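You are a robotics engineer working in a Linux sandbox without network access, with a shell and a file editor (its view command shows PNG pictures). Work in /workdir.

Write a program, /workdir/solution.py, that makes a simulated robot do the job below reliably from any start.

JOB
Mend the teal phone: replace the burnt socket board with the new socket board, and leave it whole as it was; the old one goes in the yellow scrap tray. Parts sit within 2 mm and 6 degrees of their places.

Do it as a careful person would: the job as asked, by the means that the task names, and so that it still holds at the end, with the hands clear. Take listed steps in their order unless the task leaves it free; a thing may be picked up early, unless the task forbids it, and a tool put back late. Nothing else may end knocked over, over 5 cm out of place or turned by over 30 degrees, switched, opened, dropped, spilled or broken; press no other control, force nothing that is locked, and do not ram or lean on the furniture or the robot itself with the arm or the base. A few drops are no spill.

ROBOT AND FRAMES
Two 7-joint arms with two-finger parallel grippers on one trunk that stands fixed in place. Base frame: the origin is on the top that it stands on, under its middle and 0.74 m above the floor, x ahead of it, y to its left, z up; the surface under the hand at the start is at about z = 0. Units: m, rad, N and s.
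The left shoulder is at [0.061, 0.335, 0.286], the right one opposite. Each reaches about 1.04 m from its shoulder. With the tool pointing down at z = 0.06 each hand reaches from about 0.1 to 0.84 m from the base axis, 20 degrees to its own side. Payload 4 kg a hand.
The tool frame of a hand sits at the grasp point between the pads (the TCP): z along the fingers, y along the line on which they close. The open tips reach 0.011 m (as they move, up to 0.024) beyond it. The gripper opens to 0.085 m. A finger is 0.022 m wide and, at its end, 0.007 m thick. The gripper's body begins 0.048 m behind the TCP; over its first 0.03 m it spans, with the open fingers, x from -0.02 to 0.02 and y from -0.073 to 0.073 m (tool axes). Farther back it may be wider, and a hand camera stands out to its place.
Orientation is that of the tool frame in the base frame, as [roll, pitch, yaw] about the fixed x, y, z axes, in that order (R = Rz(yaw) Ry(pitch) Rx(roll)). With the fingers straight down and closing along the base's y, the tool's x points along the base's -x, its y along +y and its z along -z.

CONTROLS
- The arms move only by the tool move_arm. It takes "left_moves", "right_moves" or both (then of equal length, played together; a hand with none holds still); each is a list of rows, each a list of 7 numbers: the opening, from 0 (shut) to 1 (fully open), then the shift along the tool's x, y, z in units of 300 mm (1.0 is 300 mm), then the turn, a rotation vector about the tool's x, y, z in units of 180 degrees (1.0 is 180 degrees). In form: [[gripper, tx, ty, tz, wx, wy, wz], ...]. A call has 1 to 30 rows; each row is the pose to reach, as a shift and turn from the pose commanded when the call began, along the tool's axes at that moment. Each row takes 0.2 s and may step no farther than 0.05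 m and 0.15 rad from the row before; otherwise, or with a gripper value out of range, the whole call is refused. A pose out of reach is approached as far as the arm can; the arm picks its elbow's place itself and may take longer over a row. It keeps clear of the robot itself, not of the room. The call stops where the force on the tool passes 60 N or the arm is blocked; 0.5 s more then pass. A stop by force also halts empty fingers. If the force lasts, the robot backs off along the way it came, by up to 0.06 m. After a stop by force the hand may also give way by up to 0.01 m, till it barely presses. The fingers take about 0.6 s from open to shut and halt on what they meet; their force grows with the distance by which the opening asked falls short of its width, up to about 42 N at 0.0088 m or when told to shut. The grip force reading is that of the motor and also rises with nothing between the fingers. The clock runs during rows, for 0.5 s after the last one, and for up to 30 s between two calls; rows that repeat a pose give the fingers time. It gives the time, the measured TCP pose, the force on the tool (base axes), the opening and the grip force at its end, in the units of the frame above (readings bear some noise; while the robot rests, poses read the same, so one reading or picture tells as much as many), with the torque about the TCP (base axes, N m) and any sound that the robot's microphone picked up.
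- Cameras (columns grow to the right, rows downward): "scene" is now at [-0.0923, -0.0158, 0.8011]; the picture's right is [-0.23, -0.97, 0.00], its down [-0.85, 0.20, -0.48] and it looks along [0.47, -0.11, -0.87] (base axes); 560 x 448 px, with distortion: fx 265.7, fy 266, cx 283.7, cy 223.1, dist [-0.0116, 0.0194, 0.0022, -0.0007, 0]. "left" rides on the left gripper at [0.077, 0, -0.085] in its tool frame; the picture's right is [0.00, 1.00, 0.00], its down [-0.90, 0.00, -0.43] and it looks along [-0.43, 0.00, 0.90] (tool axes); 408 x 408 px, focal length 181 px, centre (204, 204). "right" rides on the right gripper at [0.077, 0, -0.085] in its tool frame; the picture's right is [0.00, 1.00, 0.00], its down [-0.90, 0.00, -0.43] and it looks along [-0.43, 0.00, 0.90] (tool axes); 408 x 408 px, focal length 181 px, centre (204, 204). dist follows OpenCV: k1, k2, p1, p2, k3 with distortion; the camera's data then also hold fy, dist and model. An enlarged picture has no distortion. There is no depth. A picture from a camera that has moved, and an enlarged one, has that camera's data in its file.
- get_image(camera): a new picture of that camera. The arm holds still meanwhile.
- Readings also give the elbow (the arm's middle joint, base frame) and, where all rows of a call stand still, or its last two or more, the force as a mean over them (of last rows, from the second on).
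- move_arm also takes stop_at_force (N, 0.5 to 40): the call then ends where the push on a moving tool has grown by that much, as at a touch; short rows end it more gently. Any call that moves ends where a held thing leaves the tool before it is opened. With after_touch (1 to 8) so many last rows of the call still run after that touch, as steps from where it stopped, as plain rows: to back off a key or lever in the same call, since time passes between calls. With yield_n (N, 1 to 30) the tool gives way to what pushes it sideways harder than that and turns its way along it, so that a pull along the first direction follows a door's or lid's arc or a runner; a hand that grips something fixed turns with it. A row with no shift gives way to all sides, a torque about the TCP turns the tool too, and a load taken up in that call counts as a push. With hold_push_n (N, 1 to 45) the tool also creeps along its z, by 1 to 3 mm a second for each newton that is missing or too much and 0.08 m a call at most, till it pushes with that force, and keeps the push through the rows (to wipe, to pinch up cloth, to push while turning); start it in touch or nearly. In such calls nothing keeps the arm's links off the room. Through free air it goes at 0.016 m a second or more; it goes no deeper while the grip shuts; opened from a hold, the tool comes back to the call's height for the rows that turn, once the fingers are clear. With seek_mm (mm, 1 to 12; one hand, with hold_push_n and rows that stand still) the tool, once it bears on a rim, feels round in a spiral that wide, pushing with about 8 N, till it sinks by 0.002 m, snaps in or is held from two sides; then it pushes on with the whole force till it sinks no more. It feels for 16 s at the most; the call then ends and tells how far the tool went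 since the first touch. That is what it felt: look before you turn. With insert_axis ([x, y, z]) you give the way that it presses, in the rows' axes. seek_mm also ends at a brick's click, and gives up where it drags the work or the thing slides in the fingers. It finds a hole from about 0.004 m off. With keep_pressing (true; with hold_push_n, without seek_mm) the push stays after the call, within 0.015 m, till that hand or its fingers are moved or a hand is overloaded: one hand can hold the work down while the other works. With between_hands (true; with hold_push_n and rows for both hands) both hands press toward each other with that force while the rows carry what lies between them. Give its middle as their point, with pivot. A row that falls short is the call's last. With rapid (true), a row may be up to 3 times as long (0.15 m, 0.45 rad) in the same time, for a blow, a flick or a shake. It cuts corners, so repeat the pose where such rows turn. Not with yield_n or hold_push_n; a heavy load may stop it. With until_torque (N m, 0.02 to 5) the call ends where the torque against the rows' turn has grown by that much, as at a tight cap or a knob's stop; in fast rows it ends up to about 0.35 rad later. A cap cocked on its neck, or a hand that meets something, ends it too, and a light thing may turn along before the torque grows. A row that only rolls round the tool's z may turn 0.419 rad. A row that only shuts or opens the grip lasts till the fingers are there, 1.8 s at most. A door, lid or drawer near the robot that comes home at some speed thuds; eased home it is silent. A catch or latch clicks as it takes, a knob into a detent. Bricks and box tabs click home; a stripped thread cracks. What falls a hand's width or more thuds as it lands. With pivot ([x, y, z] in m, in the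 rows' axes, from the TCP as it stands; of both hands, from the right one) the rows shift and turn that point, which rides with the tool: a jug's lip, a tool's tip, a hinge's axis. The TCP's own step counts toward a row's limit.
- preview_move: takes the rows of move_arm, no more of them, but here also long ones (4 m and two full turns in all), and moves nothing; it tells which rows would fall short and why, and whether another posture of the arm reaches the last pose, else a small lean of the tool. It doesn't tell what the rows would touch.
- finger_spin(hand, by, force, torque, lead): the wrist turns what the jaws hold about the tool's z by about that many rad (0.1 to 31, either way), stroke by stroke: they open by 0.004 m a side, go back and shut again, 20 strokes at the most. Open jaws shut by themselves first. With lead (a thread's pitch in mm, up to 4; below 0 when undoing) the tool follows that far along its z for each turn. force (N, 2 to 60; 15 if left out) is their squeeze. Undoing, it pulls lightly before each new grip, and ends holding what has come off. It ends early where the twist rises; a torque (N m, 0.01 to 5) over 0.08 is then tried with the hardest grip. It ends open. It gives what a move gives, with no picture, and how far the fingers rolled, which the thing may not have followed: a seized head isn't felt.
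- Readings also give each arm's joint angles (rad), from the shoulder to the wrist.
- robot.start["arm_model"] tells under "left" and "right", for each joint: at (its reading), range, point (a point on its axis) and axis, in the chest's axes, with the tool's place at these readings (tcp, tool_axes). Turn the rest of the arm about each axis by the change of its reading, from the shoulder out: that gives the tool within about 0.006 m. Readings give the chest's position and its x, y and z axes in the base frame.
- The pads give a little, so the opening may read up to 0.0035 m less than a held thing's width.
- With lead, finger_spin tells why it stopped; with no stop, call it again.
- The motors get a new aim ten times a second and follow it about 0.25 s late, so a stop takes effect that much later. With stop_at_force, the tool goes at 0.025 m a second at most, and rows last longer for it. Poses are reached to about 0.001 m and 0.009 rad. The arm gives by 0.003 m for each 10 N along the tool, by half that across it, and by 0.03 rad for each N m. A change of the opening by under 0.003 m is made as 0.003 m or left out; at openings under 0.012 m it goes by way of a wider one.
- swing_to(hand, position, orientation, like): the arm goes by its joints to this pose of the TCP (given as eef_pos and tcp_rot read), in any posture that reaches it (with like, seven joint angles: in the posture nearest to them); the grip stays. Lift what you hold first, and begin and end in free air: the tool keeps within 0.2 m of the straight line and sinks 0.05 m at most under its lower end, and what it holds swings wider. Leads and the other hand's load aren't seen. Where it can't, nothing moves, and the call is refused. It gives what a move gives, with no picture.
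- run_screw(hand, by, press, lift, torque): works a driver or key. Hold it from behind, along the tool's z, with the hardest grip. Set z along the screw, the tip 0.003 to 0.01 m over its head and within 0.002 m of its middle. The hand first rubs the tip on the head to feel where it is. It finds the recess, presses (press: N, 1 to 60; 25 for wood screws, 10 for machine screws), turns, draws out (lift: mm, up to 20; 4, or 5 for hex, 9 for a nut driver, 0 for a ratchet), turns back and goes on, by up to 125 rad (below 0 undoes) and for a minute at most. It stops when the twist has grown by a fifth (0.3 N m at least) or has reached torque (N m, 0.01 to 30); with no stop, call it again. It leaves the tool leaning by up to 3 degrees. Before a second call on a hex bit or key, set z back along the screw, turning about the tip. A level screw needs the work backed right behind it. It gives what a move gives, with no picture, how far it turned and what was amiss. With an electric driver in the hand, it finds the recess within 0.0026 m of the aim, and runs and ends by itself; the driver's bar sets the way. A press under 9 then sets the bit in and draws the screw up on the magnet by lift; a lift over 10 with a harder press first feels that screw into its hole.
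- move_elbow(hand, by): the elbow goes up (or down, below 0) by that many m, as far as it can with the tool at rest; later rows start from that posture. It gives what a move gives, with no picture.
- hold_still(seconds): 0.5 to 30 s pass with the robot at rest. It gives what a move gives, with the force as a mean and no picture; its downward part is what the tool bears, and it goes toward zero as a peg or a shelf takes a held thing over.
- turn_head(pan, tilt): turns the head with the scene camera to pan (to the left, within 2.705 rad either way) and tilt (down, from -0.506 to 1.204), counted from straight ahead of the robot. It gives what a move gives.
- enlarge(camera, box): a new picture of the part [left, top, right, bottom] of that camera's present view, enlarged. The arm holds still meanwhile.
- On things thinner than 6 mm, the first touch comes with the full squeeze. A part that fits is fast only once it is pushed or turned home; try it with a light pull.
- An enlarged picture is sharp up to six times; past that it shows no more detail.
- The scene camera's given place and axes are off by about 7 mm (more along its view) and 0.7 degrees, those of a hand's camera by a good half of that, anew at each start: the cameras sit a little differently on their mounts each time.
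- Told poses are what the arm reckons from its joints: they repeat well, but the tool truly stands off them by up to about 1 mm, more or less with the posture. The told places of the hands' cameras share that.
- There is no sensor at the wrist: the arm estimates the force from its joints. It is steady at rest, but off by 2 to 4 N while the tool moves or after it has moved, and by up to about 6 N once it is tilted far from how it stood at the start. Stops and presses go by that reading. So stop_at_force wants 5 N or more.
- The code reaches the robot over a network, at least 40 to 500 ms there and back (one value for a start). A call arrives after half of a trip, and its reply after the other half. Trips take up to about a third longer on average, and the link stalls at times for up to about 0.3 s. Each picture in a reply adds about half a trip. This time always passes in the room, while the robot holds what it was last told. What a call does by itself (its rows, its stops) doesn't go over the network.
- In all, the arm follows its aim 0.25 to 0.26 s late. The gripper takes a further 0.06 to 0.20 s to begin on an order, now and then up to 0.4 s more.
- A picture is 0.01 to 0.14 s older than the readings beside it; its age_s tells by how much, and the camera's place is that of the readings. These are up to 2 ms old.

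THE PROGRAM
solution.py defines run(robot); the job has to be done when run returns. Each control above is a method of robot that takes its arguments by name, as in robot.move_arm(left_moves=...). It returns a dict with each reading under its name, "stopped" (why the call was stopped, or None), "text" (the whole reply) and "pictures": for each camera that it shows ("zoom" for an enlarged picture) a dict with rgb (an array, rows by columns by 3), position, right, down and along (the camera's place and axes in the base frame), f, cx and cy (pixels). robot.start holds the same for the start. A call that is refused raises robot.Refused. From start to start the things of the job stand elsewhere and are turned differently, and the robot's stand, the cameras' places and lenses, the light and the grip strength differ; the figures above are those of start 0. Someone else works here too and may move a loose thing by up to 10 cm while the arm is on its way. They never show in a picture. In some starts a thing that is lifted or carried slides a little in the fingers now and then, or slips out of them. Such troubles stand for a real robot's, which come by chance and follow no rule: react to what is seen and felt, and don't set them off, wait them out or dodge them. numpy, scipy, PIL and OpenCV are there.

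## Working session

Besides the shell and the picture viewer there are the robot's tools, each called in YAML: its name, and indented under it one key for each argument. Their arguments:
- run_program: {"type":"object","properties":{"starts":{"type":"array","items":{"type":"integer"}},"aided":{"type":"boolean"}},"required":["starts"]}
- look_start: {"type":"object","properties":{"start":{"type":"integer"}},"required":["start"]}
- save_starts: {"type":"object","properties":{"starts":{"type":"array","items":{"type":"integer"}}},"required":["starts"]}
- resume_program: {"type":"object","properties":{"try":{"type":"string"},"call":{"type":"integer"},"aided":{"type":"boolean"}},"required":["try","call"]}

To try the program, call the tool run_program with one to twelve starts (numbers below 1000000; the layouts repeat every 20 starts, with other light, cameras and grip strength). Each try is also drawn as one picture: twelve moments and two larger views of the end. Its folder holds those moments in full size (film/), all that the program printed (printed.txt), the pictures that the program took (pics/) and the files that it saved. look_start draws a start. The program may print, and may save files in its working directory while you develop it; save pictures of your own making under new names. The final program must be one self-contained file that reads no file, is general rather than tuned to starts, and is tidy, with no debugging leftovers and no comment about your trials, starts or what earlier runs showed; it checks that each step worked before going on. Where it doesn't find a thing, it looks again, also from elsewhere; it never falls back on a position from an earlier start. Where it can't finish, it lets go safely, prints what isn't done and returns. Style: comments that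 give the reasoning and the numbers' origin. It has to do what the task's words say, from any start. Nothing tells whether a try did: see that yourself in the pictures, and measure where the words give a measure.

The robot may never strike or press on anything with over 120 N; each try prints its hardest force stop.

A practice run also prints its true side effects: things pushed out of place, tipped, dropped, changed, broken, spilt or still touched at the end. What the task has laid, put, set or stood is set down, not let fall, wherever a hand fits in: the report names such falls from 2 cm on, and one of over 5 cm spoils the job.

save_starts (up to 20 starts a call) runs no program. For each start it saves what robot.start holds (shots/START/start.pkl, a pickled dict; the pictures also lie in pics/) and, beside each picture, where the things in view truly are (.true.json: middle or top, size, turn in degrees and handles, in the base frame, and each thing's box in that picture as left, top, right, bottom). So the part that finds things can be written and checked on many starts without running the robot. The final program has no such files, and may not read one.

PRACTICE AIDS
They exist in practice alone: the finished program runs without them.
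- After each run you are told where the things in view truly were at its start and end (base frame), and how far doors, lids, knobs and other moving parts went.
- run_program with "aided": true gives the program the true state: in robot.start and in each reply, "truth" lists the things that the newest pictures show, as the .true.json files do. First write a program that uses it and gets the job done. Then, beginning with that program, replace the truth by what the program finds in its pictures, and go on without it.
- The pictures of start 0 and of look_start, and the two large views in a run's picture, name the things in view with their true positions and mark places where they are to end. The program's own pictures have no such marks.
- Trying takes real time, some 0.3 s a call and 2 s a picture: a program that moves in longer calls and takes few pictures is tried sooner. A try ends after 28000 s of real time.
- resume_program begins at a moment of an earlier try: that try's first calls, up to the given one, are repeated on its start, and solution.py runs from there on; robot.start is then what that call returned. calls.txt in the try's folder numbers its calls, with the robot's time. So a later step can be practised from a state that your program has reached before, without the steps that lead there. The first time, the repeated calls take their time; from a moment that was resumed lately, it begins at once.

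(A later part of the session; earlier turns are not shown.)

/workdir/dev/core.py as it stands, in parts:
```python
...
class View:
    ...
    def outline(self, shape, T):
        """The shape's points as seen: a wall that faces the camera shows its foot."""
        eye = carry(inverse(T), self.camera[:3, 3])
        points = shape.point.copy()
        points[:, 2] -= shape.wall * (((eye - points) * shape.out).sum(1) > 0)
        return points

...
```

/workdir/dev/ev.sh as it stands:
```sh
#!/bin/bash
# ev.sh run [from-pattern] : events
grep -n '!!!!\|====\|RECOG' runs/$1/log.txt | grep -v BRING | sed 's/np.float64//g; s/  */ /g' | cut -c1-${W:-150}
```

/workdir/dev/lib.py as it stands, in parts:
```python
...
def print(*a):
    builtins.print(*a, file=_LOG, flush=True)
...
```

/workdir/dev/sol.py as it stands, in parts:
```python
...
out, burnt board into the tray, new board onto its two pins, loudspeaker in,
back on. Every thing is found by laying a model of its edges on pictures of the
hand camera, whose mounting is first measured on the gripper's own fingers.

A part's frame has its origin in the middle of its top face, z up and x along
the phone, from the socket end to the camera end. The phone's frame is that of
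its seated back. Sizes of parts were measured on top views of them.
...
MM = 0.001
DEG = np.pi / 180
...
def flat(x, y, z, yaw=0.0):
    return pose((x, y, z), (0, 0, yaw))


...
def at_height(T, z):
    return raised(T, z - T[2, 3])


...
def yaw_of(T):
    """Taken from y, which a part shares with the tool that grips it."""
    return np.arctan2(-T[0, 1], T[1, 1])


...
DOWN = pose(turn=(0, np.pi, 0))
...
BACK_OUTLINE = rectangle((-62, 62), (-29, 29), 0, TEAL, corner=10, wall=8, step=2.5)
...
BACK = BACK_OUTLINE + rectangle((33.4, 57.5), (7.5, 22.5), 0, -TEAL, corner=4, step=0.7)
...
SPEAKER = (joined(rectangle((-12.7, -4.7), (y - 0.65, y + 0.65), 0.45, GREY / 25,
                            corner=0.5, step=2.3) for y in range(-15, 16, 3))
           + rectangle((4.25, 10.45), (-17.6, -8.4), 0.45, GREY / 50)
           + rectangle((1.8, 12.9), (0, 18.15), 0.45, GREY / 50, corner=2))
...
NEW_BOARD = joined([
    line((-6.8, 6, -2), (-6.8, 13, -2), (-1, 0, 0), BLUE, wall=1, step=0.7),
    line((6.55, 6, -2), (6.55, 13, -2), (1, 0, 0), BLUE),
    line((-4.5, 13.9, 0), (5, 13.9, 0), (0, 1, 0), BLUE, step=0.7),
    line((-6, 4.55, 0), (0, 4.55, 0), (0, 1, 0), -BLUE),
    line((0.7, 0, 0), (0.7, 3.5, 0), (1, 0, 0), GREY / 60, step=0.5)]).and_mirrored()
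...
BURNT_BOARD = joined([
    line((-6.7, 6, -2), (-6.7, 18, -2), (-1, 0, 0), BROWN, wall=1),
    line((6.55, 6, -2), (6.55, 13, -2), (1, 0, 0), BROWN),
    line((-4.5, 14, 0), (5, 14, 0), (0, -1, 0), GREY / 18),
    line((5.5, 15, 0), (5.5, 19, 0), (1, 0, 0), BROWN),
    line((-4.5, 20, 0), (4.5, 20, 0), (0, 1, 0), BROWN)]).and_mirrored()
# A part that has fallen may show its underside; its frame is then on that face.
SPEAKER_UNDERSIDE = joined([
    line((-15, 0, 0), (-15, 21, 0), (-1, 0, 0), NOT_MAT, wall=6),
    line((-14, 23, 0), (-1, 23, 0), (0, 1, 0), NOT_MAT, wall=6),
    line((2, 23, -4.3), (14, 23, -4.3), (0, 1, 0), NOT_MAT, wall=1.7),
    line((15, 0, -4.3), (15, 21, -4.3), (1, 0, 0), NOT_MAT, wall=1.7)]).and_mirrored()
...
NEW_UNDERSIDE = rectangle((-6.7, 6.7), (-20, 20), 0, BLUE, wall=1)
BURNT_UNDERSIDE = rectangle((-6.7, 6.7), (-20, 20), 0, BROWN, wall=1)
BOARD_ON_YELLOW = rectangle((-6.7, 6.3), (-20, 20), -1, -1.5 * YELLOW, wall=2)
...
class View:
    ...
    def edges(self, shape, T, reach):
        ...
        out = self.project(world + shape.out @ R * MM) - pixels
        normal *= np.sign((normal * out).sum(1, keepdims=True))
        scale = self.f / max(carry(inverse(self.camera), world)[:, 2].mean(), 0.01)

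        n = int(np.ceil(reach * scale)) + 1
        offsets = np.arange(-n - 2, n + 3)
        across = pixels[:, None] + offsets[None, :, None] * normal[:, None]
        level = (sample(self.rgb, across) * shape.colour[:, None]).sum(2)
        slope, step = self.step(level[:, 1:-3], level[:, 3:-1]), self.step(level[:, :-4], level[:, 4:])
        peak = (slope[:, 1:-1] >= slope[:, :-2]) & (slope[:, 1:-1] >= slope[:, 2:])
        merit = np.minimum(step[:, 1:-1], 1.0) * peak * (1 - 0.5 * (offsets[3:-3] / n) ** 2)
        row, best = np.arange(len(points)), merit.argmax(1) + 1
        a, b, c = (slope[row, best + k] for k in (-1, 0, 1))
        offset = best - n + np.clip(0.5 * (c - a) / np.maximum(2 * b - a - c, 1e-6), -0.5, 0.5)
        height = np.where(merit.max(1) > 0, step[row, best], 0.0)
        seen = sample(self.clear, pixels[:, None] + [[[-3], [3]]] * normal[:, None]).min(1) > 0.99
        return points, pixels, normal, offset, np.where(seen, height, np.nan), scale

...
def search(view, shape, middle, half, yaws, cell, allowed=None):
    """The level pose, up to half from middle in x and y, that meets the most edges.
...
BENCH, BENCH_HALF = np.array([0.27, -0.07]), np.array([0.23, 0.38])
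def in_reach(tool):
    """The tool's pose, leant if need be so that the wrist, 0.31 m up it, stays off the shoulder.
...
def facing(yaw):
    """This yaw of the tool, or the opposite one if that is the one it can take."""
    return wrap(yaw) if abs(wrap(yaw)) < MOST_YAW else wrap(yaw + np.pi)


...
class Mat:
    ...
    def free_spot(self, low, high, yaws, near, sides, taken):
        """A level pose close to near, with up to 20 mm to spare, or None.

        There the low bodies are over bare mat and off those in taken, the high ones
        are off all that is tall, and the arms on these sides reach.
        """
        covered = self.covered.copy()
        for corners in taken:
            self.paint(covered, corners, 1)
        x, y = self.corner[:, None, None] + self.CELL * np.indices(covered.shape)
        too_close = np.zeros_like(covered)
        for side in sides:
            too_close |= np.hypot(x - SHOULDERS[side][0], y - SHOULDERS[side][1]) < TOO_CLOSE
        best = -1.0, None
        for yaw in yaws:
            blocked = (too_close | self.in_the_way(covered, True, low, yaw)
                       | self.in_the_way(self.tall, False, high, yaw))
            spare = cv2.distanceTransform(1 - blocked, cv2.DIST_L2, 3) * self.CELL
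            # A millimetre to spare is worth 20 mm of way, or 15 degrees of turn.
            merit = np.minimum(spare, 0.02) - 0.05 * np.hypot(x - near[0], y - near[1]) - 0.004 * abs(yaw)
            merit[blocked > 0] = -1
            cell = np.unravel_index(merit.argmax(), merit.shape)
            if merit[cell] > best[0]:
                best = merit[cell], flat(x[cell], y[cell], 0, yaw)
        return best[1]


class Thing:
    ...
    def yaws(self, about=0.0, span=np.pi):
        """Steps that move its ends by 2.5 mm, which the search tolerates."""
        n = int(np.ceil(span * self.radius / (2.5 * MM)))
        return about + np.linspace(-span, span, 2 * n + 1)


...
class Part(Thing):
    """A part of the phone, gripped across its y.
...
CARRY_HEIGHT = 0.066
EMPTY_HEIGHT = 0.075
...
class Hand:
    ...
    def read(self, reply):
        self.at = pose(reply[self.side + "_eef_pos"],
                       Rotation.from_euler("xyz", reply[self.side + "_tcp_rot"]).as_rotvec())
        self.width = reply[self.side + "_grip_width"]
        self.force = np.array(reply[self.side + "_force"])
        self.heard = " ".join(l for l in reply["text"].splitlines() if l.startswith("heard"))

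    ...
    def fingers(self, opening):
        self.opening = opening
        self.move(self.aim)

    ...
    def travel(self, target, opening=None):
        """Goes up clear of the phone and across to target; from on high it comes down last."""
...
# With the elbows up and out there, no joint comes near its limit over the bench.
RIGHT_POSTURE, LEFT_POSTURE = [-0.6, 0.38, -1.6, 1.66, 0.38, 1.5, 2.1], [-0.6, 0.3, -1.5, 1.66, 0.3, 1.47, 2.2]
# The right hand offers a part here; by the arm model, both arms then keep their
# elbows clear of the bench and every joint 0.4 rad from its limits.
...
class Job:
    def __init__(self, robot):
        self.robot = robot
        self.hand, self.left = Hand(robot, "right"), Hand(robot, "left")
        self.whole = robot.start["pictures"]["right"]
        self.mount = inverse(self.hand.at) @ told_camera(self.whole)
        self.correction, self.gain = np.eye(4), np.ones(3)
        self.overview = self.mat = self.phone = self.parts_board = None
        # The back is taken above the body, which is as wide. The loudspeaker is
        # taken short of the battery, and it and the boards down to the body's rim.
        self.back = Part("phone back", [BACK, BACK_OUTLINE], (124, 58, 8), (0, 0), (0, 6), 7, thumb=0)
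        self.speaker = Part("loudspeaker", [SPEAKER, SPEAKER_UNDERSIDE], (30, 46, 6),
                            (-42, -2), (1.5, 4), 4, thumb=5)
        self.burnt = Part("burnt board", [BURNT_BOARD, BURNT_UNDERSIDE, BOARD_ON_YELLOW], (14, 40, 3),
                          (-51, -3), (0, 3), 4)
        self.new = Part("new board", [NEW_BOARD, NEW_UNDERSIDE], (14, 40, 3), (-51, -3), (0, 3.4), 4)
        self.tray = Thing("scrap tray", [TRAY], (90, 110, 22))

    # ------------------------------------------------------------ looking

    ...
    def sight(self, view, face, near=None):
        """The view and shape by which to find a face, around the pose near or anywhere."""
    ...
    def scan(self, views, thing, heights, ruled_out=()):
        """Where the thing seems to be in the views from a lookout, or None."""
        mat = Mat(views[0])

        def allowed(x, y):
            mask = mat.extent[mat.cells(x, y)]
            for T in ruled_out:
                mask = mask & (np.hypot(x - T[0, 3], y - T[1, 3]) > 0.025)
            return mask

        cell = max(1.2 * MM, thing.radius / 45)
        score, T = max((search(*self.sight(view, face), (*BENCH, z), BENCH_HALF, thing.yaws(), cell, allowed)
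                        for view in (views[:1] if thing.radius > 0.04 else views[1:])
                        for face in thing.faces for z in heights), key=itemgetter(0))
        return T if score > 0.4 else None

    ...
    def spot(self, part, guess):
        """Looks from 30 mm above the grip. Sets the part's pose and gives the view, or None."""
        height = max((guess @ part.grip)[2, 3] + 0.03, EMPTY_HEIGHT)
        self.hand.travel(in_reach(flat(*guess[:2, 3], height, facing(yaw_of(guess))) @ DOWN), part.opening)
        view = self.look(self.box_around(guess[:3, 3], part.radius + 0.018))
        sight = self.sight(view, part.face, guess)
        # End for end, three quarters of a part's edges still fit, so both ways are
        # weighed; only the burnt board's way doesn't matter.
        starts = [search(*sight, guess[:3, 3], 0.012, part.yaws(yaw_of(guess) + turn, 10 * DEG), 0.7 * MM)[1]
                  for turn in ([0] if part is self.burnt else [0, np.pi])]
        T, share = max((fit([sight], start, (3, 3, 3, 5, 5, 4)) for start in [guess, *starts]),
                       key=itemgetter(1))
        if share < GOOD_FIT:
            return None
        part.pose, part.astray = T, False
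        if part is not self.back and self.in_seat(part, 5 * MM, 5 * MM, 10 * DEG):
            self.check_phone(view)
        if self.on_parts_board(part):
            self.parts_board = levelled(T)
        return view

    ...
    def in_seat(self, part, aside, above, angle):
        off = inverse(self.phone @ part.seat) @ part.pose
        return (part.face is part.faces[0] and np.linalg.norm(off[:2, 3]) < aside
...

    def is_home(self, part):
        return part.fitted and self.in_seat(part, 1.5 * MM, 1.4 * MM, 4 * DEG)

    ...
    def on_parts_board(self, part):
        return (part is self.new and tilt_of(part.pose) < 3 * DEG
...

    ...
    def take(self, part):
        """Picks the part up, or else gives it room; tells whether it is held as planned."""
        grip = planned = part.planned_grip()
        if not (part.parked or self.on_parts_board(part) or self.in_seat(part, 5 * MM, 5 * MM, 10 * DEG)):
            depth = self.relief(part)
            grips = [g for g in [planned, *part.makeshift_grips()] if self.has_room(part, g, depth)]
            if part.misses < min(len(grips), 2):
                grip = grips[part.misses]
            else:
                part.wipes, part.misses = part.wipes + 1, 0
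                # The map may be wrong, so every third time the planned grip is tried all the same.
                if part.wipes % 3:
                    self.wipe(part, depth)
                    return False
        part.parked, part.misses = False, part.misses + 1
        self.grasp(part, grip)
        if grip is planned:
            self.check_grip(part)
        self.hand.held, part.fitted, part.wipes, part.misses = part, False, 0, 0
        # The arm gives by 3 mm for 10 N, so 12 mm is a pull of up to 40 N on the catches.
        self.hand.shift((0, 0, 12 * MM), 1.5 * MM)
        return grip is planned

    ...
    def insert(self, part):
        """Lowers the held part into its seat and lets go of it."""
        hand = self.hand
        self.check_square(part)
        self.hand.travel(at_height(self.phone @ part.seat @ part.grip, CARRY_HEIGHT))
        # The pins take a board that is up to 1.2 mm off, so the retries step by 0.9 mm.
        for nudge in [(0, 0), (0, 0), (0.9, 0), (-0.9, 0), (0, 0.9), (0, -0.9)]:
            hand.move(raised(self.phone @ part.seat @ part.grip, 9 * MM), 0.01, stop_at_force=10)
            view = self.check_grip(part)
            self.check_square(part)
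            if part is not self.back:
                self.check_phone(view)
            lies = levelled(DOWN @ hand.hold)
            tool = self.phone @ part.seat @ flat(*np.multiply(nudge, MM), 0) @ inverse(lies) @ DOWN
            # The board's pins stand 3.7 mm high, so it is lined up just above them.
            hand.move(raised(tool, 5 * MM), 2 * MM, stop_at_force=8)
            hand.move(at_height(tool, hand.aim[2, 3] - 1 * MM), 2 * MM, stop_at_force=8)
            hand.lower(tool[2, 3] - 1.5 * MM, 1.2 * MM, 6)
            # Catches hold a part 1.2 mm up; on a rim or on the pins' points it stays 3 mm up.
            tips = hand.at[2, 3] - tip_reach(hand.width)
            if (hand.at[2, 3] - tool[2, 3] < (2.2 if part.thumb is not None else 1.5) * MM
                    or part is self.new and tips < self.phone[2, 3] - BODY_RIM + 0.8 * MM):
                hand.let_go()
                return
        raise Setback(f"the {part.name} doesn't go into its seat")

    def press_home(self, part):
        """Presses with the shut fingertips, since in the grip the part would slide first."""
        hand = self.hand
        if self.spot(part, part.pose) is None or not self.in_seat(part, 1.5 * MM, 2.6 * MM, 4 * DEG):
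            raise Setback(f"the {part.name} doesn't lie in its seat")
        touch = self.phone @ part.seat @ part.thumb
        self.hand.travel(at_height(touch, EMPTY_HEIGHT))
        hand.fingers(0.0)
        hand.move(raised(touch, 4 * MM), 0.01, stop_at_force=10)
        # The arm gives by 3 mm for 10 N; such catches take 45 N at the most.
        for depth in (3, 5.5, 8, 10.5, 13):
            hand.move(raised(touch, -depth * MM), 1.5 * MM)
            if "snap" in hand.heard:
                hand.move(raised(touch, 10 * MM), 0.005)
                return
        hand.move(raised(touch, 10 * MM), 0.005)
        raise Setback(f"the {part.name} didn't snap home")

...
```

run_program:
  starts: [5,2,8,13]
  aided: true

```text
start 5: the program ran to its end; ended at 236 s after 141 calls; force stops 0; side effects: none; picture: runs/036_start5/film.png
truly, at the start (base frame, m): new socket board middle [0.178, 0.097, 0.015], turned -105.0 degrees; teal phone back middle [0.274, -0.04, 0.031], turned -90.0 degrees; yellow scrap tray top [0.287, -0.18, 0.004], turned -65.0 degrees; leaflet middle [0.485, -0.099, 0.133], turned -92.0 degrees; pencil middle [0.599, 0.236, 0.089], turned -9.0 degrees; pen middle [0.613, 0.208, 0.075], turned 49.0 degrees; pen middle [0.639, 0.204, 0.075], turned 111.0 degrees; blue metal sleeve middle [0.381, 0.285, 0.043], turned -90.0 degrees; purple round cell middle [0.304, 0.241, 0.037], turned -90.0 degrees; marker pen middle [0.627, 0.247, 0.072], turned 37.0 degrees; pencil middle [0.662, 0.225, 0.089], turned 170.0 degrees; pen middle [0.649, 0.252, 0.075], turned -132.0 degrees; yellow scrap tray middle [0.287, -0.18, 0.011], turned -65.0 degrees; purple round cell middle [0.304, 0.273, 0.037], turned -90.0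 degrees; pot of pens middle [0.63, 0.231, 0.049], turned -70.0 degrees; purple round cell middle [0.304, 0.305, 0.037], turned -90.0 degrees
truly, at the end (base frame, m): new socket board middle [0.178, 0.097, 0.015], turned -105.0 degrees; teal phone back middle [0.274, -0.04, 0.031], turned -90.0 degrees; yellow scrap tray top [0.287, -0.18, 0.004], turned -65.0 degrees; yellow scrap tray middle [0.287, -0.18, 0.011], turned -65.0 degrees; leaflet middle [0.485, -0.099, 0.133], turned -92.0 degrees; small parts board middle [0.178, 0.097, 0.007], turned -105.0 degrees; orange dust cap middle [0.234, 0.22, 0.005], turned -90.0 degrees; purple round cell middle [0.304, 0.241, 0.037], turned -90.0 degrees; purple round cell middle [0.304, 0.369, 0.037], turned -90.0 degrees; purple round cell middle [0.304, 0.337, 0.037], turned -90.0 degrees; orange dust cap middle [0.179, 0.22, 0.005], turned -90.0 degrees; blue metal sleeve middle [0.381, 0.285, 0.043], turned -90.0 degrees; purple round cell middle [0.304, 0.305, 0.037], turned -90.0 degrees; purple round cell middle [0.304, 0.273, 0.037], turned -90.0 degrees; leaflet middle [0.548, 0.5, 0.133], turned -90.0 degrees; black cell holder middle [0.304, 0.305, 0.008], turned -90.0 degrees
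done

start 2: the program ran to its end; ended at 265 s after 149 calls; force stops 0; side effects: none; picture: runs/036_start2/film.png
truly, at the start (base frame, m): new socket board middle [0.192, -0.1, 0.015], turned -119.0 degrees; teal phone back middle [0.324, -0.14, 0.031], turned -90.0 degrees; yellow scrap tray top [0.36, -0.313, 0.004], turned -73.0 degrees; yellow scrap tray middle [0.36, -0.313, 0.011], turned -73.0 degrees; leaflet middle [0.588, -0.251, 0.133], turned -96.0 degrees; pencil middle [0.649, 0.136, 0.089], turned -9.0 degrees; pen middle [0.663, 0.108, 0.075], turned 49.0 degrees; purple round cell middle [0.354, 0.141, 0.037], turned -90.0 degrees; blue metal sleeve middle [0.431, 0.185, 0.043], turned -90.0 degrees; pen middle [0.689, 0.104, 0.075], turned 111.0 degrees; purple round cell middle [0.354, 0.173, 0.037], turned -90.0 degrees; pencil middle [0.712, 0.125, 0.089], turned 170.0 degrees; marker pen middle [0.677, 0.147, 0.072], turned 37.0 degrees; purple round cell middle [0.354, 0.205, 0.037], turned -90.0 degrees; pot of pens middle [0.68, 0.131, 0.049], turned -70.0 degrees; orange dust cap middle [0.284, 0.12, 0.005], turned -90.0 degrees
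truly, at the end (base frame, m): new socket board middle [0.192, -0.1, 0.015], turned -119.0 degrees; teal phone back middle [0.324, -0.14, 0.031], turned -90.0 degrees; yellow scrap tray top [0.36, -0.313, 0.004], turned -73.0 degrees; small parts board middle [0.192, -0.1, 0.007], turned -119.0 degrees; yellow scrap tray middle [0.36, -0.313, 0.011], turned -73.0 degrees; leaflet middle [0.588, -0.251, 0.133], turned -96.0 degrees; orange dust cap middle [0.284, 0.12, 0.005], turned -90.0 degrees; purple round cell middle [0.354, 0.141, 0.037], turned -90.0 degrees; orange dust cap middle [0.229, 0.12, 0.005], turned -90.0 degrees; purple round cell middle [0.354, 0.269, 0.037], turned -90.0 degrees; steel assembly stand middle [0.314, 0.4, 0.009], turned -90.0 degrees; purple round cell middle [0.354, 0.173, 0.037], turned -90.0 degrees; purple round cell middle [0.354, 0.237, 0.037], turned -90.0 degrees; leaflet middle [0.598, 0.4, 0.133], turned -90.0 degrees; blue metal sleeve middle [0.431, 0.185, 0.043], turned -90.0 degrees; purple round cell middle [0.354, 0.205, 0.037], turned -90.0 degrees
Trying again: the phone back slipped out of the fingers.
done

start 8: the program crashed; ended at 59 s after 51 calls; force stops 0; side effects: none; picture: runs/036_start8/film.png
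truly, at the start (base frame, m): new socket board middle [0.28, 0.093, 0.015], turned -83.0 degrees; teal phone back middle [0.324, -0.09, 0.031], turned -90.0 degrees; yellow scrap tray top [0.147, -0.094, 0.004], turned -107.0 degrees; leaflet middle [0.566, -0.181, 0.133], turned -89.0 degrees; purple round cell middle [0.354, 0.191, 0.037], turned -90.0 degrees; purple round cell middle [0.354, 0.223, 0.037], turned -90.0 degrees; blue metal sleeve middle [0.431, 0.235, 0.043], turned -90.0 degrees; small parts board middle [0.28, 0.093, 0.007], turned -83.0 degrees; purple round cell middle [0.354, 0.255, 0.037], turned -90.0 degrees; orange dust cap middle [0.284, 0.17, 0.005], turned -90.0 degrees; purple round cell middle [0.354, 0.287, 0.037], turned -90.0 degrees; orange dust cap middle [0.229, 0.17, 0.005], turned -90.0 degrees; black cell holder middle [0.354, 0.255, 0.008], turned -90.0 degrees; purple round cell middle [0.354, 0.319, 0.037], turned -90.0 degrees; pencil middle [0.649, 0.186, 0.089], turned -9.0 degrees; white cell spacer middle [0.284, 0.275, 0.011], turned -90.0 degrees
truly, at the end (base frame, m): new socket board middle [0.28, 0.093, 0.015], turned -83.0 degrees; loudspeaker module middle [0.282, -0.09, 0.03], turned -90.0 degrees; teal phone back middle [0.39, -0.264, 0.068], turned 88.0 degrees; yellow scrap tray top [0.147, -0.094, 0.004], turned -107.0 degrees; purple round cell middle [0.354, 0.319, 0.037], turned -90.0 degrees; leaflet middle [0.566, -0.181, 0.133], turned -89.0 degrees; purple round cell middle [0.354, 0.287, 0.037], turned -90.0 degrees; purple round cell middle [0.354, 0.255, 0.037], turned -90.0 degrees; steel assembly stand middle [0.314, 0.45, 0.009], turned -90.0 degrees; blue metal sleeve middle [0.431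, 0.235, 0.043], turned -90.0 degrees; purple round cell middle [0.354, 0.223, 0.037], turned -90.0 degrees; leaflet middle [0.598, 0.45, 0.133], turned -90.0 degrees; white cell spacer middle [0.284, 0.275, 0.011], turned -90.0 degrees; yellow scrap tray middle [0.147, -0.094, 0.011], turned -107.0 degrees; black cell holder middle [0.354, 0.255, 0.008], turned -90.0 degrees; purple round cell middle [0.354, 0.191, 0.037], turned -90.0 degrees
Traceback (most recent call last):
  File "solution.py", line 1488, in run
    try: _run(_Robot(robot))
         ~~~~^^^^^^^^^^^^^^^
  File "solution.py", line 1499, in _run
    view = job.find(job.back); job.settle(job.back, view); job.take(job.back); job.turn_over(job.back)
                                                                               ~~~~~~~~~~~~~^^^^^^^^^^
  File "solution.py", line 1313, in turn_over
    right.travel(RIGHT_READY)
    ~~~~~~~~~~~~^^^^^^^^^^^^^
  File "solution.py", line 730, in travel
    self.move(target, 0.025 if self.held else 0.04)
    ~~~~~~~~~^^^^^^^^^^^^^^^^^^^^^^^^^^^^^^^^^^^^^^
  File "solution.py", line 709, in move
    raise Setback(f"the {part.name} slipped out of the fingers")
<run_path>.Setback: the phone back slipped out of the fingers

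start 13: the program crashed; ended at 97 s after 59 calls; force stops 0; side effects: none; picture: runs/036_start13/film.png
truly, at the start (base frame, m): new socket board middle [0.23, 0.126, 0.015], turned -60.0 degrees; teal phone back middle [0.274, -0.04, 0.031], turned -90.0 degrees; yellow scrap tray top [0.28, -0.213, 0.004], turned -122.0 degrees; pencil middle [0.599, 0.236, 0.089], turned -9.0 degrees; pen middle [0.613, 0.208, 0.075], turned 49.0 degrees; leaflet middle [0.488, -0.108, 0.133], turned -86.0 degrees; pen middle [0.639, 0.204, 0.075], turned 111.0 degrees; blue metal sleeve middle [0.381, 0.285, 0.043], turned -90.0 degrees; pencil middle [0.662, 0.225, 0.089], turned 170.0 degrees; marker pen middle [0.627, 0.247, 0.072], turned 37.0 degrees; purple round cell middle [0.304, 0.241, 0.037], turned -90.0 degrees; pot of pens middle [0.63, 0.231, 0.049], turned -70.0 degrees; purple round cell middle [0.304, 0.273, 0.037], turned -90.0 degrees; purple round cell middle [0.304, 0.305, 0.037], turned -90.0 degrees; small parts board middle [0.23, 0.126, 0.007], turned -60.0 degrees; purple round cell middle [0.304, 0.337, 0.037], turned -90.0 degrees
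truly, at the end (base frame, m): new socket board middle [0.23, 0.126, 0.015], turned -60.0 degrees; loudspeaker module middle [0.232, -0.04, 0.03], turned -90.0 degrees; teal phone back middle [0.14, 0.047, 0.004], turned -83.0 degrees; burnt socket board middle [0.223, -0.04, 0.03], turned -90.0 degrees; yellow scrap tray top [0.28, -0.213, 0.004], turned -122.0 degrees; small parts board middle [0.23, 0.126, 0.007], turned -60.0 degrees; orange dust cap middle [0.179, 0.22, 0.005], turned -90.0 degrees; orange dust cap middle [0.234, 0.22, 0.005], turned -90.0 degrees; purple round cell middle [0.304, 0.241, 0.037], turned -90.0 degrees; purple round cell middle [0.304, 0.273, 0.037], turned -90.0 degrees; grey top cap middle [0.179, 0.325, 0.004], turned -90.0 degrees; white cell spacer middle [0.234, 0.325, 0.011], turned -90.0 degrees; yellow scrap tray middle [0.28, -0.213, 0.011], turned -122.0 degrees; purple round cell middle [0.304, 0.305, 0.037], turned -90.0 degrees; black cell holder middle [0.304, 0.305, 0.008], turned -90.0 degrees; purple round cell middle [0.304, 0.369, 0.037], turned -90.0 degrees
Traceback (most recent call last):
  File "solution.py", line 1488, in run
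    try: _run(_Robot(robot))
         ~~~~^^^^^^^^^^^^^^^
  File "solution.py", line 1499, in _run
    view = job.find(job.back); job.settle(job.back, view); job.take(job.back); job.turn_over(job.back)
                                                                               ~~~~~~~~~~~~~^^^^^^^^^^
  File "solution.py", line 1313, in turn_over
    right.travel(RIGHT_READY)
    ~~~~~~~~~~~~^^^^^^^^^^^^^
  File "solution.py", line 723, in travel
    self.shift((0, 0, clear - self.at[2, 3]), 0.01)
    ~~~~~~~~~~^^^^^^^^^^^^^^^^^^^^^^^^^^^^^^^^^^^^^
  File "solution.py", line 717, in shift
    return self.move(pose(by) @ self.aim, step, **guard)
           ~~~~~~~~~^^^^^^^^^^^^^^^^^^^^^^^^^^^^^^^^^^^^
  File "solution.py", line 709, in move
    raise Setback(f"the {part.name} slipped out of the fingers")
<run_path>.Setback: the phone back slipped out of the fingers
```

```bash
cd /workdir; for r in 036_start8 036_start13; do tail -22 runs/$r/log.txt | grep -v truth | cut -c1-200; echo; done; W=150 bash dev/ev.sh 036_start2;  L=$(grep -n "slipped" runs/036_start2/log.txt | head -1 | cut -d: -f1); sed -n "$((L-14)),$((L+6))p" runs/036_start2/log.txt | grep -v truth | cut -c1-200
```

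```text
    search spot<find<_run 0.98 [ 324.12 -208.24    7.52    0.      0.      0.14]
    search spot<find<_run 0.61 [ 324.12 -208.24    7.52   -0.     -0.   -179.86]
    fit spot<find<_run q1.00 [ 324.1  -208.14    7.57   -1.03    0.49    0.13] d [-0.12  0.    0.05 -0.68 -0.04 -0.01]
    fit spot<find<_run q1.00 [ 324.1  -208.14    7.57   -1.01    0.49    0.13] d [-0.02  0.1   0.05 -1.01  0.49 -0.01]
    fit spot<find<_run q0.63 [ 324.1  -208.26    7.59   -0.89    0.06 -179.9 ] d [ 0.01  0.02  0.07 -0.04 -0.56 -0.04]
    fit settle<_run<run q0.92 [ 323.34 -208.25    7.84   -0.      0.01    0.13] d [-0.76 -0.11 -0.19 -0.    0.01 -0.  ]
43 t48 travel<grasp<grasp [ 323.4 -208.1   75.3] [0.3 0.1 0.2] F [1.4 0.  1.8] w72.2 g0
44 t50 grasp<grasp<take [ 322.5 -208.3   27.4] [-0.2  0.2  0.2] F [ 1.2  0.5 -0.4] w72.2 g0
45 t51 grasp<grasp<take [ 323.4 -208.    25.2] [-0.2  0.1  0.1] F [2.3 1.8 0.2] w72.2 g0
46 t52 lower<grasp<grasp [ 323.5 -208.5   21.2] [-0.2  0.1  0.2] F [ 2.8  0.1 -0.3] w72.2 g0
47 t53 fingers<squeeze<grasp [ 323.4 -208.5   21.3] [-0.2  0.1  0.2] F [ 1.8 -0.2  1. ] w58.1 g40
48 PIC check_grip<check_grip<take [71, 112, 333, 374]
    search check_grip<check_grip<take 0.79 [ 323.94 -208.35    7.84    0.      0.      0.13]
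    fit check_grip<check_grip<take q1.00 [ 324.48 -208.24    7.7    -0.12    0.48    0.18] d [ 1.14  0.   -0.15 -0.12  0.47  0.05]
    fit check_grip<check_grip<take q1.00 [ 324.47 -208.24    7.7    -0.12    0.47    0.17] d [ 0.53  0.1  -0.15 -0.12  0.47  0.05]
    hold off nominal [ 1.1   0.3  -0.42  0.08  0.36 -0.03]
49 t56 take<_run<run [ 323.4 -208.3   33.2] [-0.2  0.1  0.2] F [ 1.1 -0.5 -0.3] w58.1 g40
50 t57 travel<turn_over<_run [ 323.3 -208.7   65.7] [-0.2  0.1  0.1] F [1.7 1.2 1.6] w58.1 g40
51 t59 travel<turn_over<_run [ 328.8 -157.1  320.6] [ 0.1 -0.2 -0.3] F [-1.4  0.9  1.4] w46.0 g0 heard: thud stopped in row 11 (right hand): the held thing left the tool; the commanded pose is now the

    search spot<find<_run 0.93 [136.42  48.58   6.66   0.     0.    14.75]
    search spot<find<_run 0.55 [ 136.42   48.58    6.66   -0.     -0.   -165.25]
    fit spot<find<_run q0.97 [137.11  48.61   6.7   -1.29   0.96  14.76] d [-0.12 -0.04  0.03  0.51  0.06  0.03]
    fit spot<find<_run q0.97 [137.11  48.61   6.7   -1.25   0.97  14.76] d [ 0.67 -0.15  0.04 -1.11  1.12  0.02]
    fit spot<find<_run q0.61 [ 137.19   48.53    6.75   -1.67   -0.61 -165.29] d [-0.73  0.25  0.08  0.27 -1.19 -0.05]
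    fit settle<_run<run q0.90 [135.68  48.12   7.18  -0.     0.01  14.71] d [-1.51 -0.11 -0.21 -0.    0.01 -0.06]
52 t84 travel<grasp<grasp [135.9  48.1  74.7] [ 0.3 -0.2 14.8] F [ 1.4 -1.3  0.6] w72.0 g0
53 t87 grasp<grasp<take [135.6  48.2  27.1] [-0.2 -0.  14.8] F [ 2.2 -1.3 -0.7] w72.0 g0
54 t89 grasp<grasp<take [135.7  48.3  24.4] [ 0.3 -0.1 14.7] F [ 1.2 -1.9 -0.8] w72.0 g0
55 t90 lower<grasp<grasp [135.6  48.2  20.2] [ 0.2 -0.2 14.8] F [ 0.8 -2.  -0.8] w72.0 g0
56 t92 fingers<squeeze<grasp [135.9  48.1  20.3] [ 0.2 -0.2 14.7] F [ 0.7 -2.2 -0.8] w58.0 g33
57 PIC check_grip<check_grip<take [86, 128, 320, 362]
    search check_grip<check_grip<take 0.67 [136.28  48.02   7.18   0.     0.    14.71]
    fit check_grip<check_grip<take q0.84 [138.1   48.62   7.16  -0.19   1.57  14.99] d [ 2.47 -0.13 -0.02  0.01  1.56  0.28]
    fit check_grip<check_grip<take q0.85 [138.1   48.62   7.15  -0.2    1.57  14.99] d [ 1.92  0.12 -0.02  0.    1.57  0.28]
    hold off nominal [ 2.21 -0.1   0.02 -0.2   1.8   0.29]
58 t95 take<_run<run [135.1  47.8  32.6] [ 0.3 -0.1 14.7] F [ 0.2  0.2 -2.1] w58.0 g33
59 t97 travel<turn_over<_run [135.5  48.6  66. ] [ 0.3 -0.2 14.7] F [ 0.4 -1.3 -2.1] w45.9 g0 stopped in row 4 (right hand): the held thing left the tool; the commanded pose is now the measured one

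138:!!!! TURN OVER
150:!!!! TURN OVER
152:==== FLIPPED
167: RECOG phone back 1 [ 369.74 27.97 9.79 -1.28 0.07 -179.92]
194:!!!! the phone back slipped out of the fingers
208: RECOG phone back 0 [330.03 -71.72 13.47 -11.7 0.59 -1.62]
222:!!!! WIPE phone back [330.39 -72.09 13.35 -9.96 0.33 -1.47]
228:!!!! by [ 0. 25.] tips at 13 [-0.6 0.7 0.4]
236: RECOG phone back 0 [330.59 -59.25 8.43 -1.45 1.01 -1.23]
250:!!!! WIPE phone back [330.51 -59.22 7.95 -0.01 0.03 -1.16]
256:!!!! by [ 6.21 23.18] tips at 8 [ 0.6 -1.2 4.4]
264: RECOG phone back 0 [335.6 -39.82 8.09 -0.71 0.68 -1.3 ]
82 t143 grasp<grasp<take [369.9  28.9  28.4] [0.2 0.2 0.1] F [ 0.1 -0.5 -0.1] w72.4 g0
83 t144 grasp<grasp<take [370.1  27.2  25. ] [0.1 0.3 0.1] F [ 0.9 -0.1 -0.1] w72.4 g0
84 t145 lower<grasp<grasp [369.8  27.9  21.4] [0.1 0.3 0.1] F [ 0.6 -0.2 -0.1] w72.4 g0
85 t146 fingers<squeeze<grasp [369.8  27.9  21.6] [0.1 0.2 0.1] F [ 0.6 -0.2 -0.3] w58.1 g30
86 PIC check_grip<check_grip<take [67, 109, 339, 381]
    search check_grip<check_grip<take 0.53 [ 370.7    27.86    8.08   -0.     -0.   -179.9 ]
    fit check_grip<check_grip<take q1.00 [ 370.74   27.73    8.06   -0.39   -0.05 -179.91] d [-0.64  0.23 -0.02  0.03 -0.25 -0.01]
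    fit check_grip<check_grip<take q1.00 [ 370.74   27.73    8.06   -0.4    -0.05 -179.91] d [-0.04  0.13 -0.02  0.03 -0.25 -0.01]
    hold off nominal [   0.98   -0.19   -0.35   -0.12   -0.2  -180.  ]
87 t148 take<bring<_run [370.   28.   33.8] [0.1 0.2 0. ] F [-0.3  0.5  0. ] w58.1 g29
88 t150 travel<turn_over<bring [370.5  28.2  66.7] [0.2 0.2 0. ] F [-0.4 -0.8 -0.8] w58.1 g30
89 t152 travel<turn_over<bring [348.5 -64.  212.4] [ 0.3  0.1 -0.4] F [-0.6 -0.8  0.2] w45.9 g0 heard: thud stopped in row 8 (right hand): the held thing left the tool; the commanded pose is now the m
!!!! the phone back slipped out of the fingers
90 t153 withdraw<withdraw<bring [348.5 -64.  212.5] [ 0.2  0.1 -0.3] F [-0.3 -0.7  0.5] w46.4 g0
91 t154 travel<matches<recognise [368.8 -44.1 119.3] [-0.1 -0.2  0.1] F [-0.5 -0.9  0. ] w85.3 g0
92 PIC matches<recognise<recognise [68, 56, 338, 326]
```

```bash
cd /workdir; for d in runs/*; do if [ -f $d/printed.txt ] && grep -q "slipped" $d/printed.txt && ! grep -q "==== DROP" $d/log.txt 2>/dev/null; then echo $d $(grep slipped $d/printed.txt | sed 's/Trying again: the //; s/ slipped out of the fingers.//' | tr '\n' ','); fi; done
```

```text
runs/020_start13 phone back,
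runs/020_start3 loudspeaker,
runs/024_start24 loudspeaker,
runs/024_start29 loudspeaker,
runs/025_start0 phone back,
runs/027_start2 burnt board,
runs/036_start13 raise Setback(f"the {part.name}),<run_path>.Setback: the phone back slipped out of the fingers,
runs/036_start2 phone back,
runs/036_start8 raise Setback(f"the {part.name}),<run_path>.Setback: the phone back slipped out of the fingers,
```

```bash
cd /workdir; python - <<'E'
s=open('dev/sol.py').read()
def rep(a,b):
    global s
    assert s.count(a)==1,a
    s=s.replace(a,b)
rep('''back on. Every thing is found by laying a model of its edges on pictures of the
hand camera, whose mounting is first measured on the gripper's own fingers.
''','''back on. Every thing is found by laying a model of its edges on pictures of the
hand camera, whose mounting is first measured on the gripper's own fingers.
A step ends only when its part is seen in its place; a part that has slipped or
been moved is looked for anew, and the left arm helps to turn it over if need be.
''')
rep('''        self.hand.travel(at_height(self.phone @ part.seat @ part.grip, CARRY_HEIGHT))''','''        hand.travel(at_height(self.phone @ part.seat @ part.grip, CARRY_HEIGHT))''')
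rep('''        self.hand.travel(at_height(touch, EMPTY_HEIGHT))''','''        hand.travel(at_height(touch, EMPTY_HEIGHT))''')
rep('''RIGHT_POSTURE, LEFT_POSTURE = [-0.6, 0.38, -1.6, 1.66, 0.38, 1.5, 2.1], [-0.6, 0.3, -1.5, 1.66, 0.3, 1.47, 2.2]
''','''RIGHT_POSTURE = [-0.6, 0.38, -1.6, 1.66, 0.38, 1.5, 2.1]
LEFT_POSTURE = [-0.6, 0.3, -1.5, 1.66, 0.3, 1.47, 2.2]
''')
rep('''        slope, step = self.step(level[:, 1:-3], level[:, 3:-1]), self.step(level[:, :-4], level[:, 4:])
''','''        slope = self.step(level[:, 1:-3], level[:, 3:-1])
        step = self.step(level[:, :-4], level[:, 4:])
''')
rep('''        # The back is taken above the body, which is as wide. The loudspeaker is
        # taken short of the battery, and it and the boards down to the body's rim.
        self.back = Part("phone back", [BACK, BACK_OUTLINE], (124, 58, 8), (0, 0), (0, 6), 7, thumb=0)
        self.speaker = Part("loudspeaker", [SPEAKER, SPEAKER_UNDERSIDE], (30, 46, 6),
                            (-42, -2), (1.5, 4), 4, thumb=5)
        self.burnt = Part("burnt board", [BURNT_BOARD, BURNT_UNDERSIDE, BOARD_ON_YELLOW], (14, 40, 3),
                          (-51, -3), (0, 3), 4)
        self.new = Part("new board", [NEW_BOARD, NEW_UNDERSIDE], (14, 40, 3), (-51, -3), (0, 3.4), 4)
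''','''        # The back is taken above the body, which is as wide. The loudspeaker is
        # taken short of the battery, and it and the boards down to the body's rim.
        self.back = Part("phone back", [BACK, BACK_OUTLINE],
                         size=(124, 58, 8), seat=(0, 0), grip=(0, 6), gap=7, thumb=0)
        self.speaker = Part("loudspeaker", [SPEAKER, SPEAKER_UNDERSIDE],
                            size=(30, 46, 6), seat=(-42, -2), grip=(1.5, 4), gap=4, thumb=5)
        self.burnt = Part("burnt board", [BURNT_BOARD, BURNT_UNDERSIDE, BOARD_ON_YELLOW],
                          size=(14, 40, 3), seat=(-51, -3), grip=(0, 3), gap=4)
        self.new = Part("new board", [NEW_BOARD, NEW_UNDERSIDE],
                        size=(14, 40, 3), seat=(-51, -3), grip=(0, 3.4), gap=4)
''')
rep('''# A part that has fallen may show its underside; its frame is then on that face.
SPEAKER_UNDERSIDE''','''# A part that has fallen may show its underside; its frame is then on that face.
# The back's underside is its bare outline.
SPEAKER_UNDERSIDE''')
open('dev/sol.py','w').write(s)
E
awk 'length>104{print FILENAME": "FNR": "length}' dev/sol.py; python -m pyflakes dev/sol.py 2>&1 | head; python - <<'E'
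import ast,re,collections
s=open('/workdir/dev/sol.py').read()
t=ast.parse(s)
names=[n.name for n in ast.walk(t) if isinstance(n,(ast.FunctionDef,ast.ClassDef))]
for n in t.body:
    if isinstance(n,ast.Assign):
        for x in ast.walk(n.targets[0]):
            if isinstance(x,ast.Name): names.append(x.id)
names+= [n.attr for n in ast.walk(t) if isinstance(n,ast.Attribute) and isinstance(n.ctx,ast.Store)]
for n in sorted(set(names)):
    if len(re.findall(r'\b'+n+r'\b',s))<2: print('unused',n)
E
grep -n -i "trial\|start [0-9]\|earlier\|debug\|open(" dev/sol.py
```

```text
dev/sol.py: 569: 106
dev/sol.py: 886: 109
dev/sol.py: 944: 107
dev/sol.py: 949: 109
dev/sol.py: 1163: 106
python3.13: No module named pyflakes
unused __add__
unused run
```

```bash
cd /workdir; python - <<'E'
s=open('dev/sol.py').read()
def rep(a,b):
    global s
    assert s.count(a)==1,a
    s=s.replace(a,b)
rep('''            merit = np.minimum(spare, 0.02) - 0.05 * np.hypot(x - near[0], y - near[1]) - 0.004 * abs(yaw)
''','''            way = np.hypot(x - near[0], y - near[1])
            merit = np.minimum(spare, 0.02) - 0.05 * way - 0.004 * abs(yaw)
''')
rep('''        score, T = max((search(*self.sight(view, face), (*BENCH, z), BENCH_HALF, thing.yaws(), cell, allowed)
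                        for view in (views[:1] if thing.radius > 0.04 else views[1:])
                        for face in thing.faces for z in heights), key=itemgetter(0))
''','''        found = [search(*self.sight(view, face), (*BENCH, z), BENCH_HALF, thing.yaws(), cell, allowed)
                 for view in (views[:1] if thing.radius > 0.04 else views[1:])
                 for face in thing.faces for z in heights]
        score, T = max(found, key=itemgetter(0))
''')
rep('''        self.hand.travel(in_reach(flat(*guess[:2, 3], height, facing(yaw_of(guess))) @ DOWN), part.opening)
''','''        above = flat(*guess[:2, 3], height, facing(yaw_of(guess))) @ DOWN
        self.hand.travel(in_reach(above), part.opening)
''')
rep('''        starts = [search(*sight, guess[:3, 3], 0.012, part.yaws(yaw_of(guess) + turn, 10 * DEG), 0.7 * MM)[1]
                  for turn in ([0] if part is self.burnt else [0, np.pi])]
''','''        starts = [search(*sight, guess[:3, 3], 0.012, part.yaws(yaw, 10 * DEG), 0.7 * MM)[1]
                  for yaw in yaw_of(guess) + np.array([0] if part is self.burnt else [0, np.pi])]
''')
rep('''        if not (part.parked or self.on_parts_board(part) or self.in_seat(part, 5 * MM, 5 * MM, 10 * DEG)):
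''','''        if not (part.parked or self.on_parts_board(part) or self.at_seat(part)):
''')
rep('''        if part is not self.back and self.in_seat(part, 5 * MM, 5 * MM, 10 * DEG):
''','''        if part is not self.back and self.at_seat(part):
''')
rep('''    def is_home(self, part):
''','''    def at_seat(self, part):
        return self.in_seat(part, 5 * MM, 5 * MM, 10 * DEG)

    def is_home(self, part):
''')
open('dev/sol.py','w').write(s)
E
awk 'length>104{print FILENAME": "FNR": "length}' dev/sol.py; cp dev/sol.py dev/sol_v7.py; cp dev/sol.py solution.py; python -c "import solution"; rm -rf __pycache__; md5sum solution.py
```

```text
dcbdc34625ef55baa78a7661524b5802  solution.py
```

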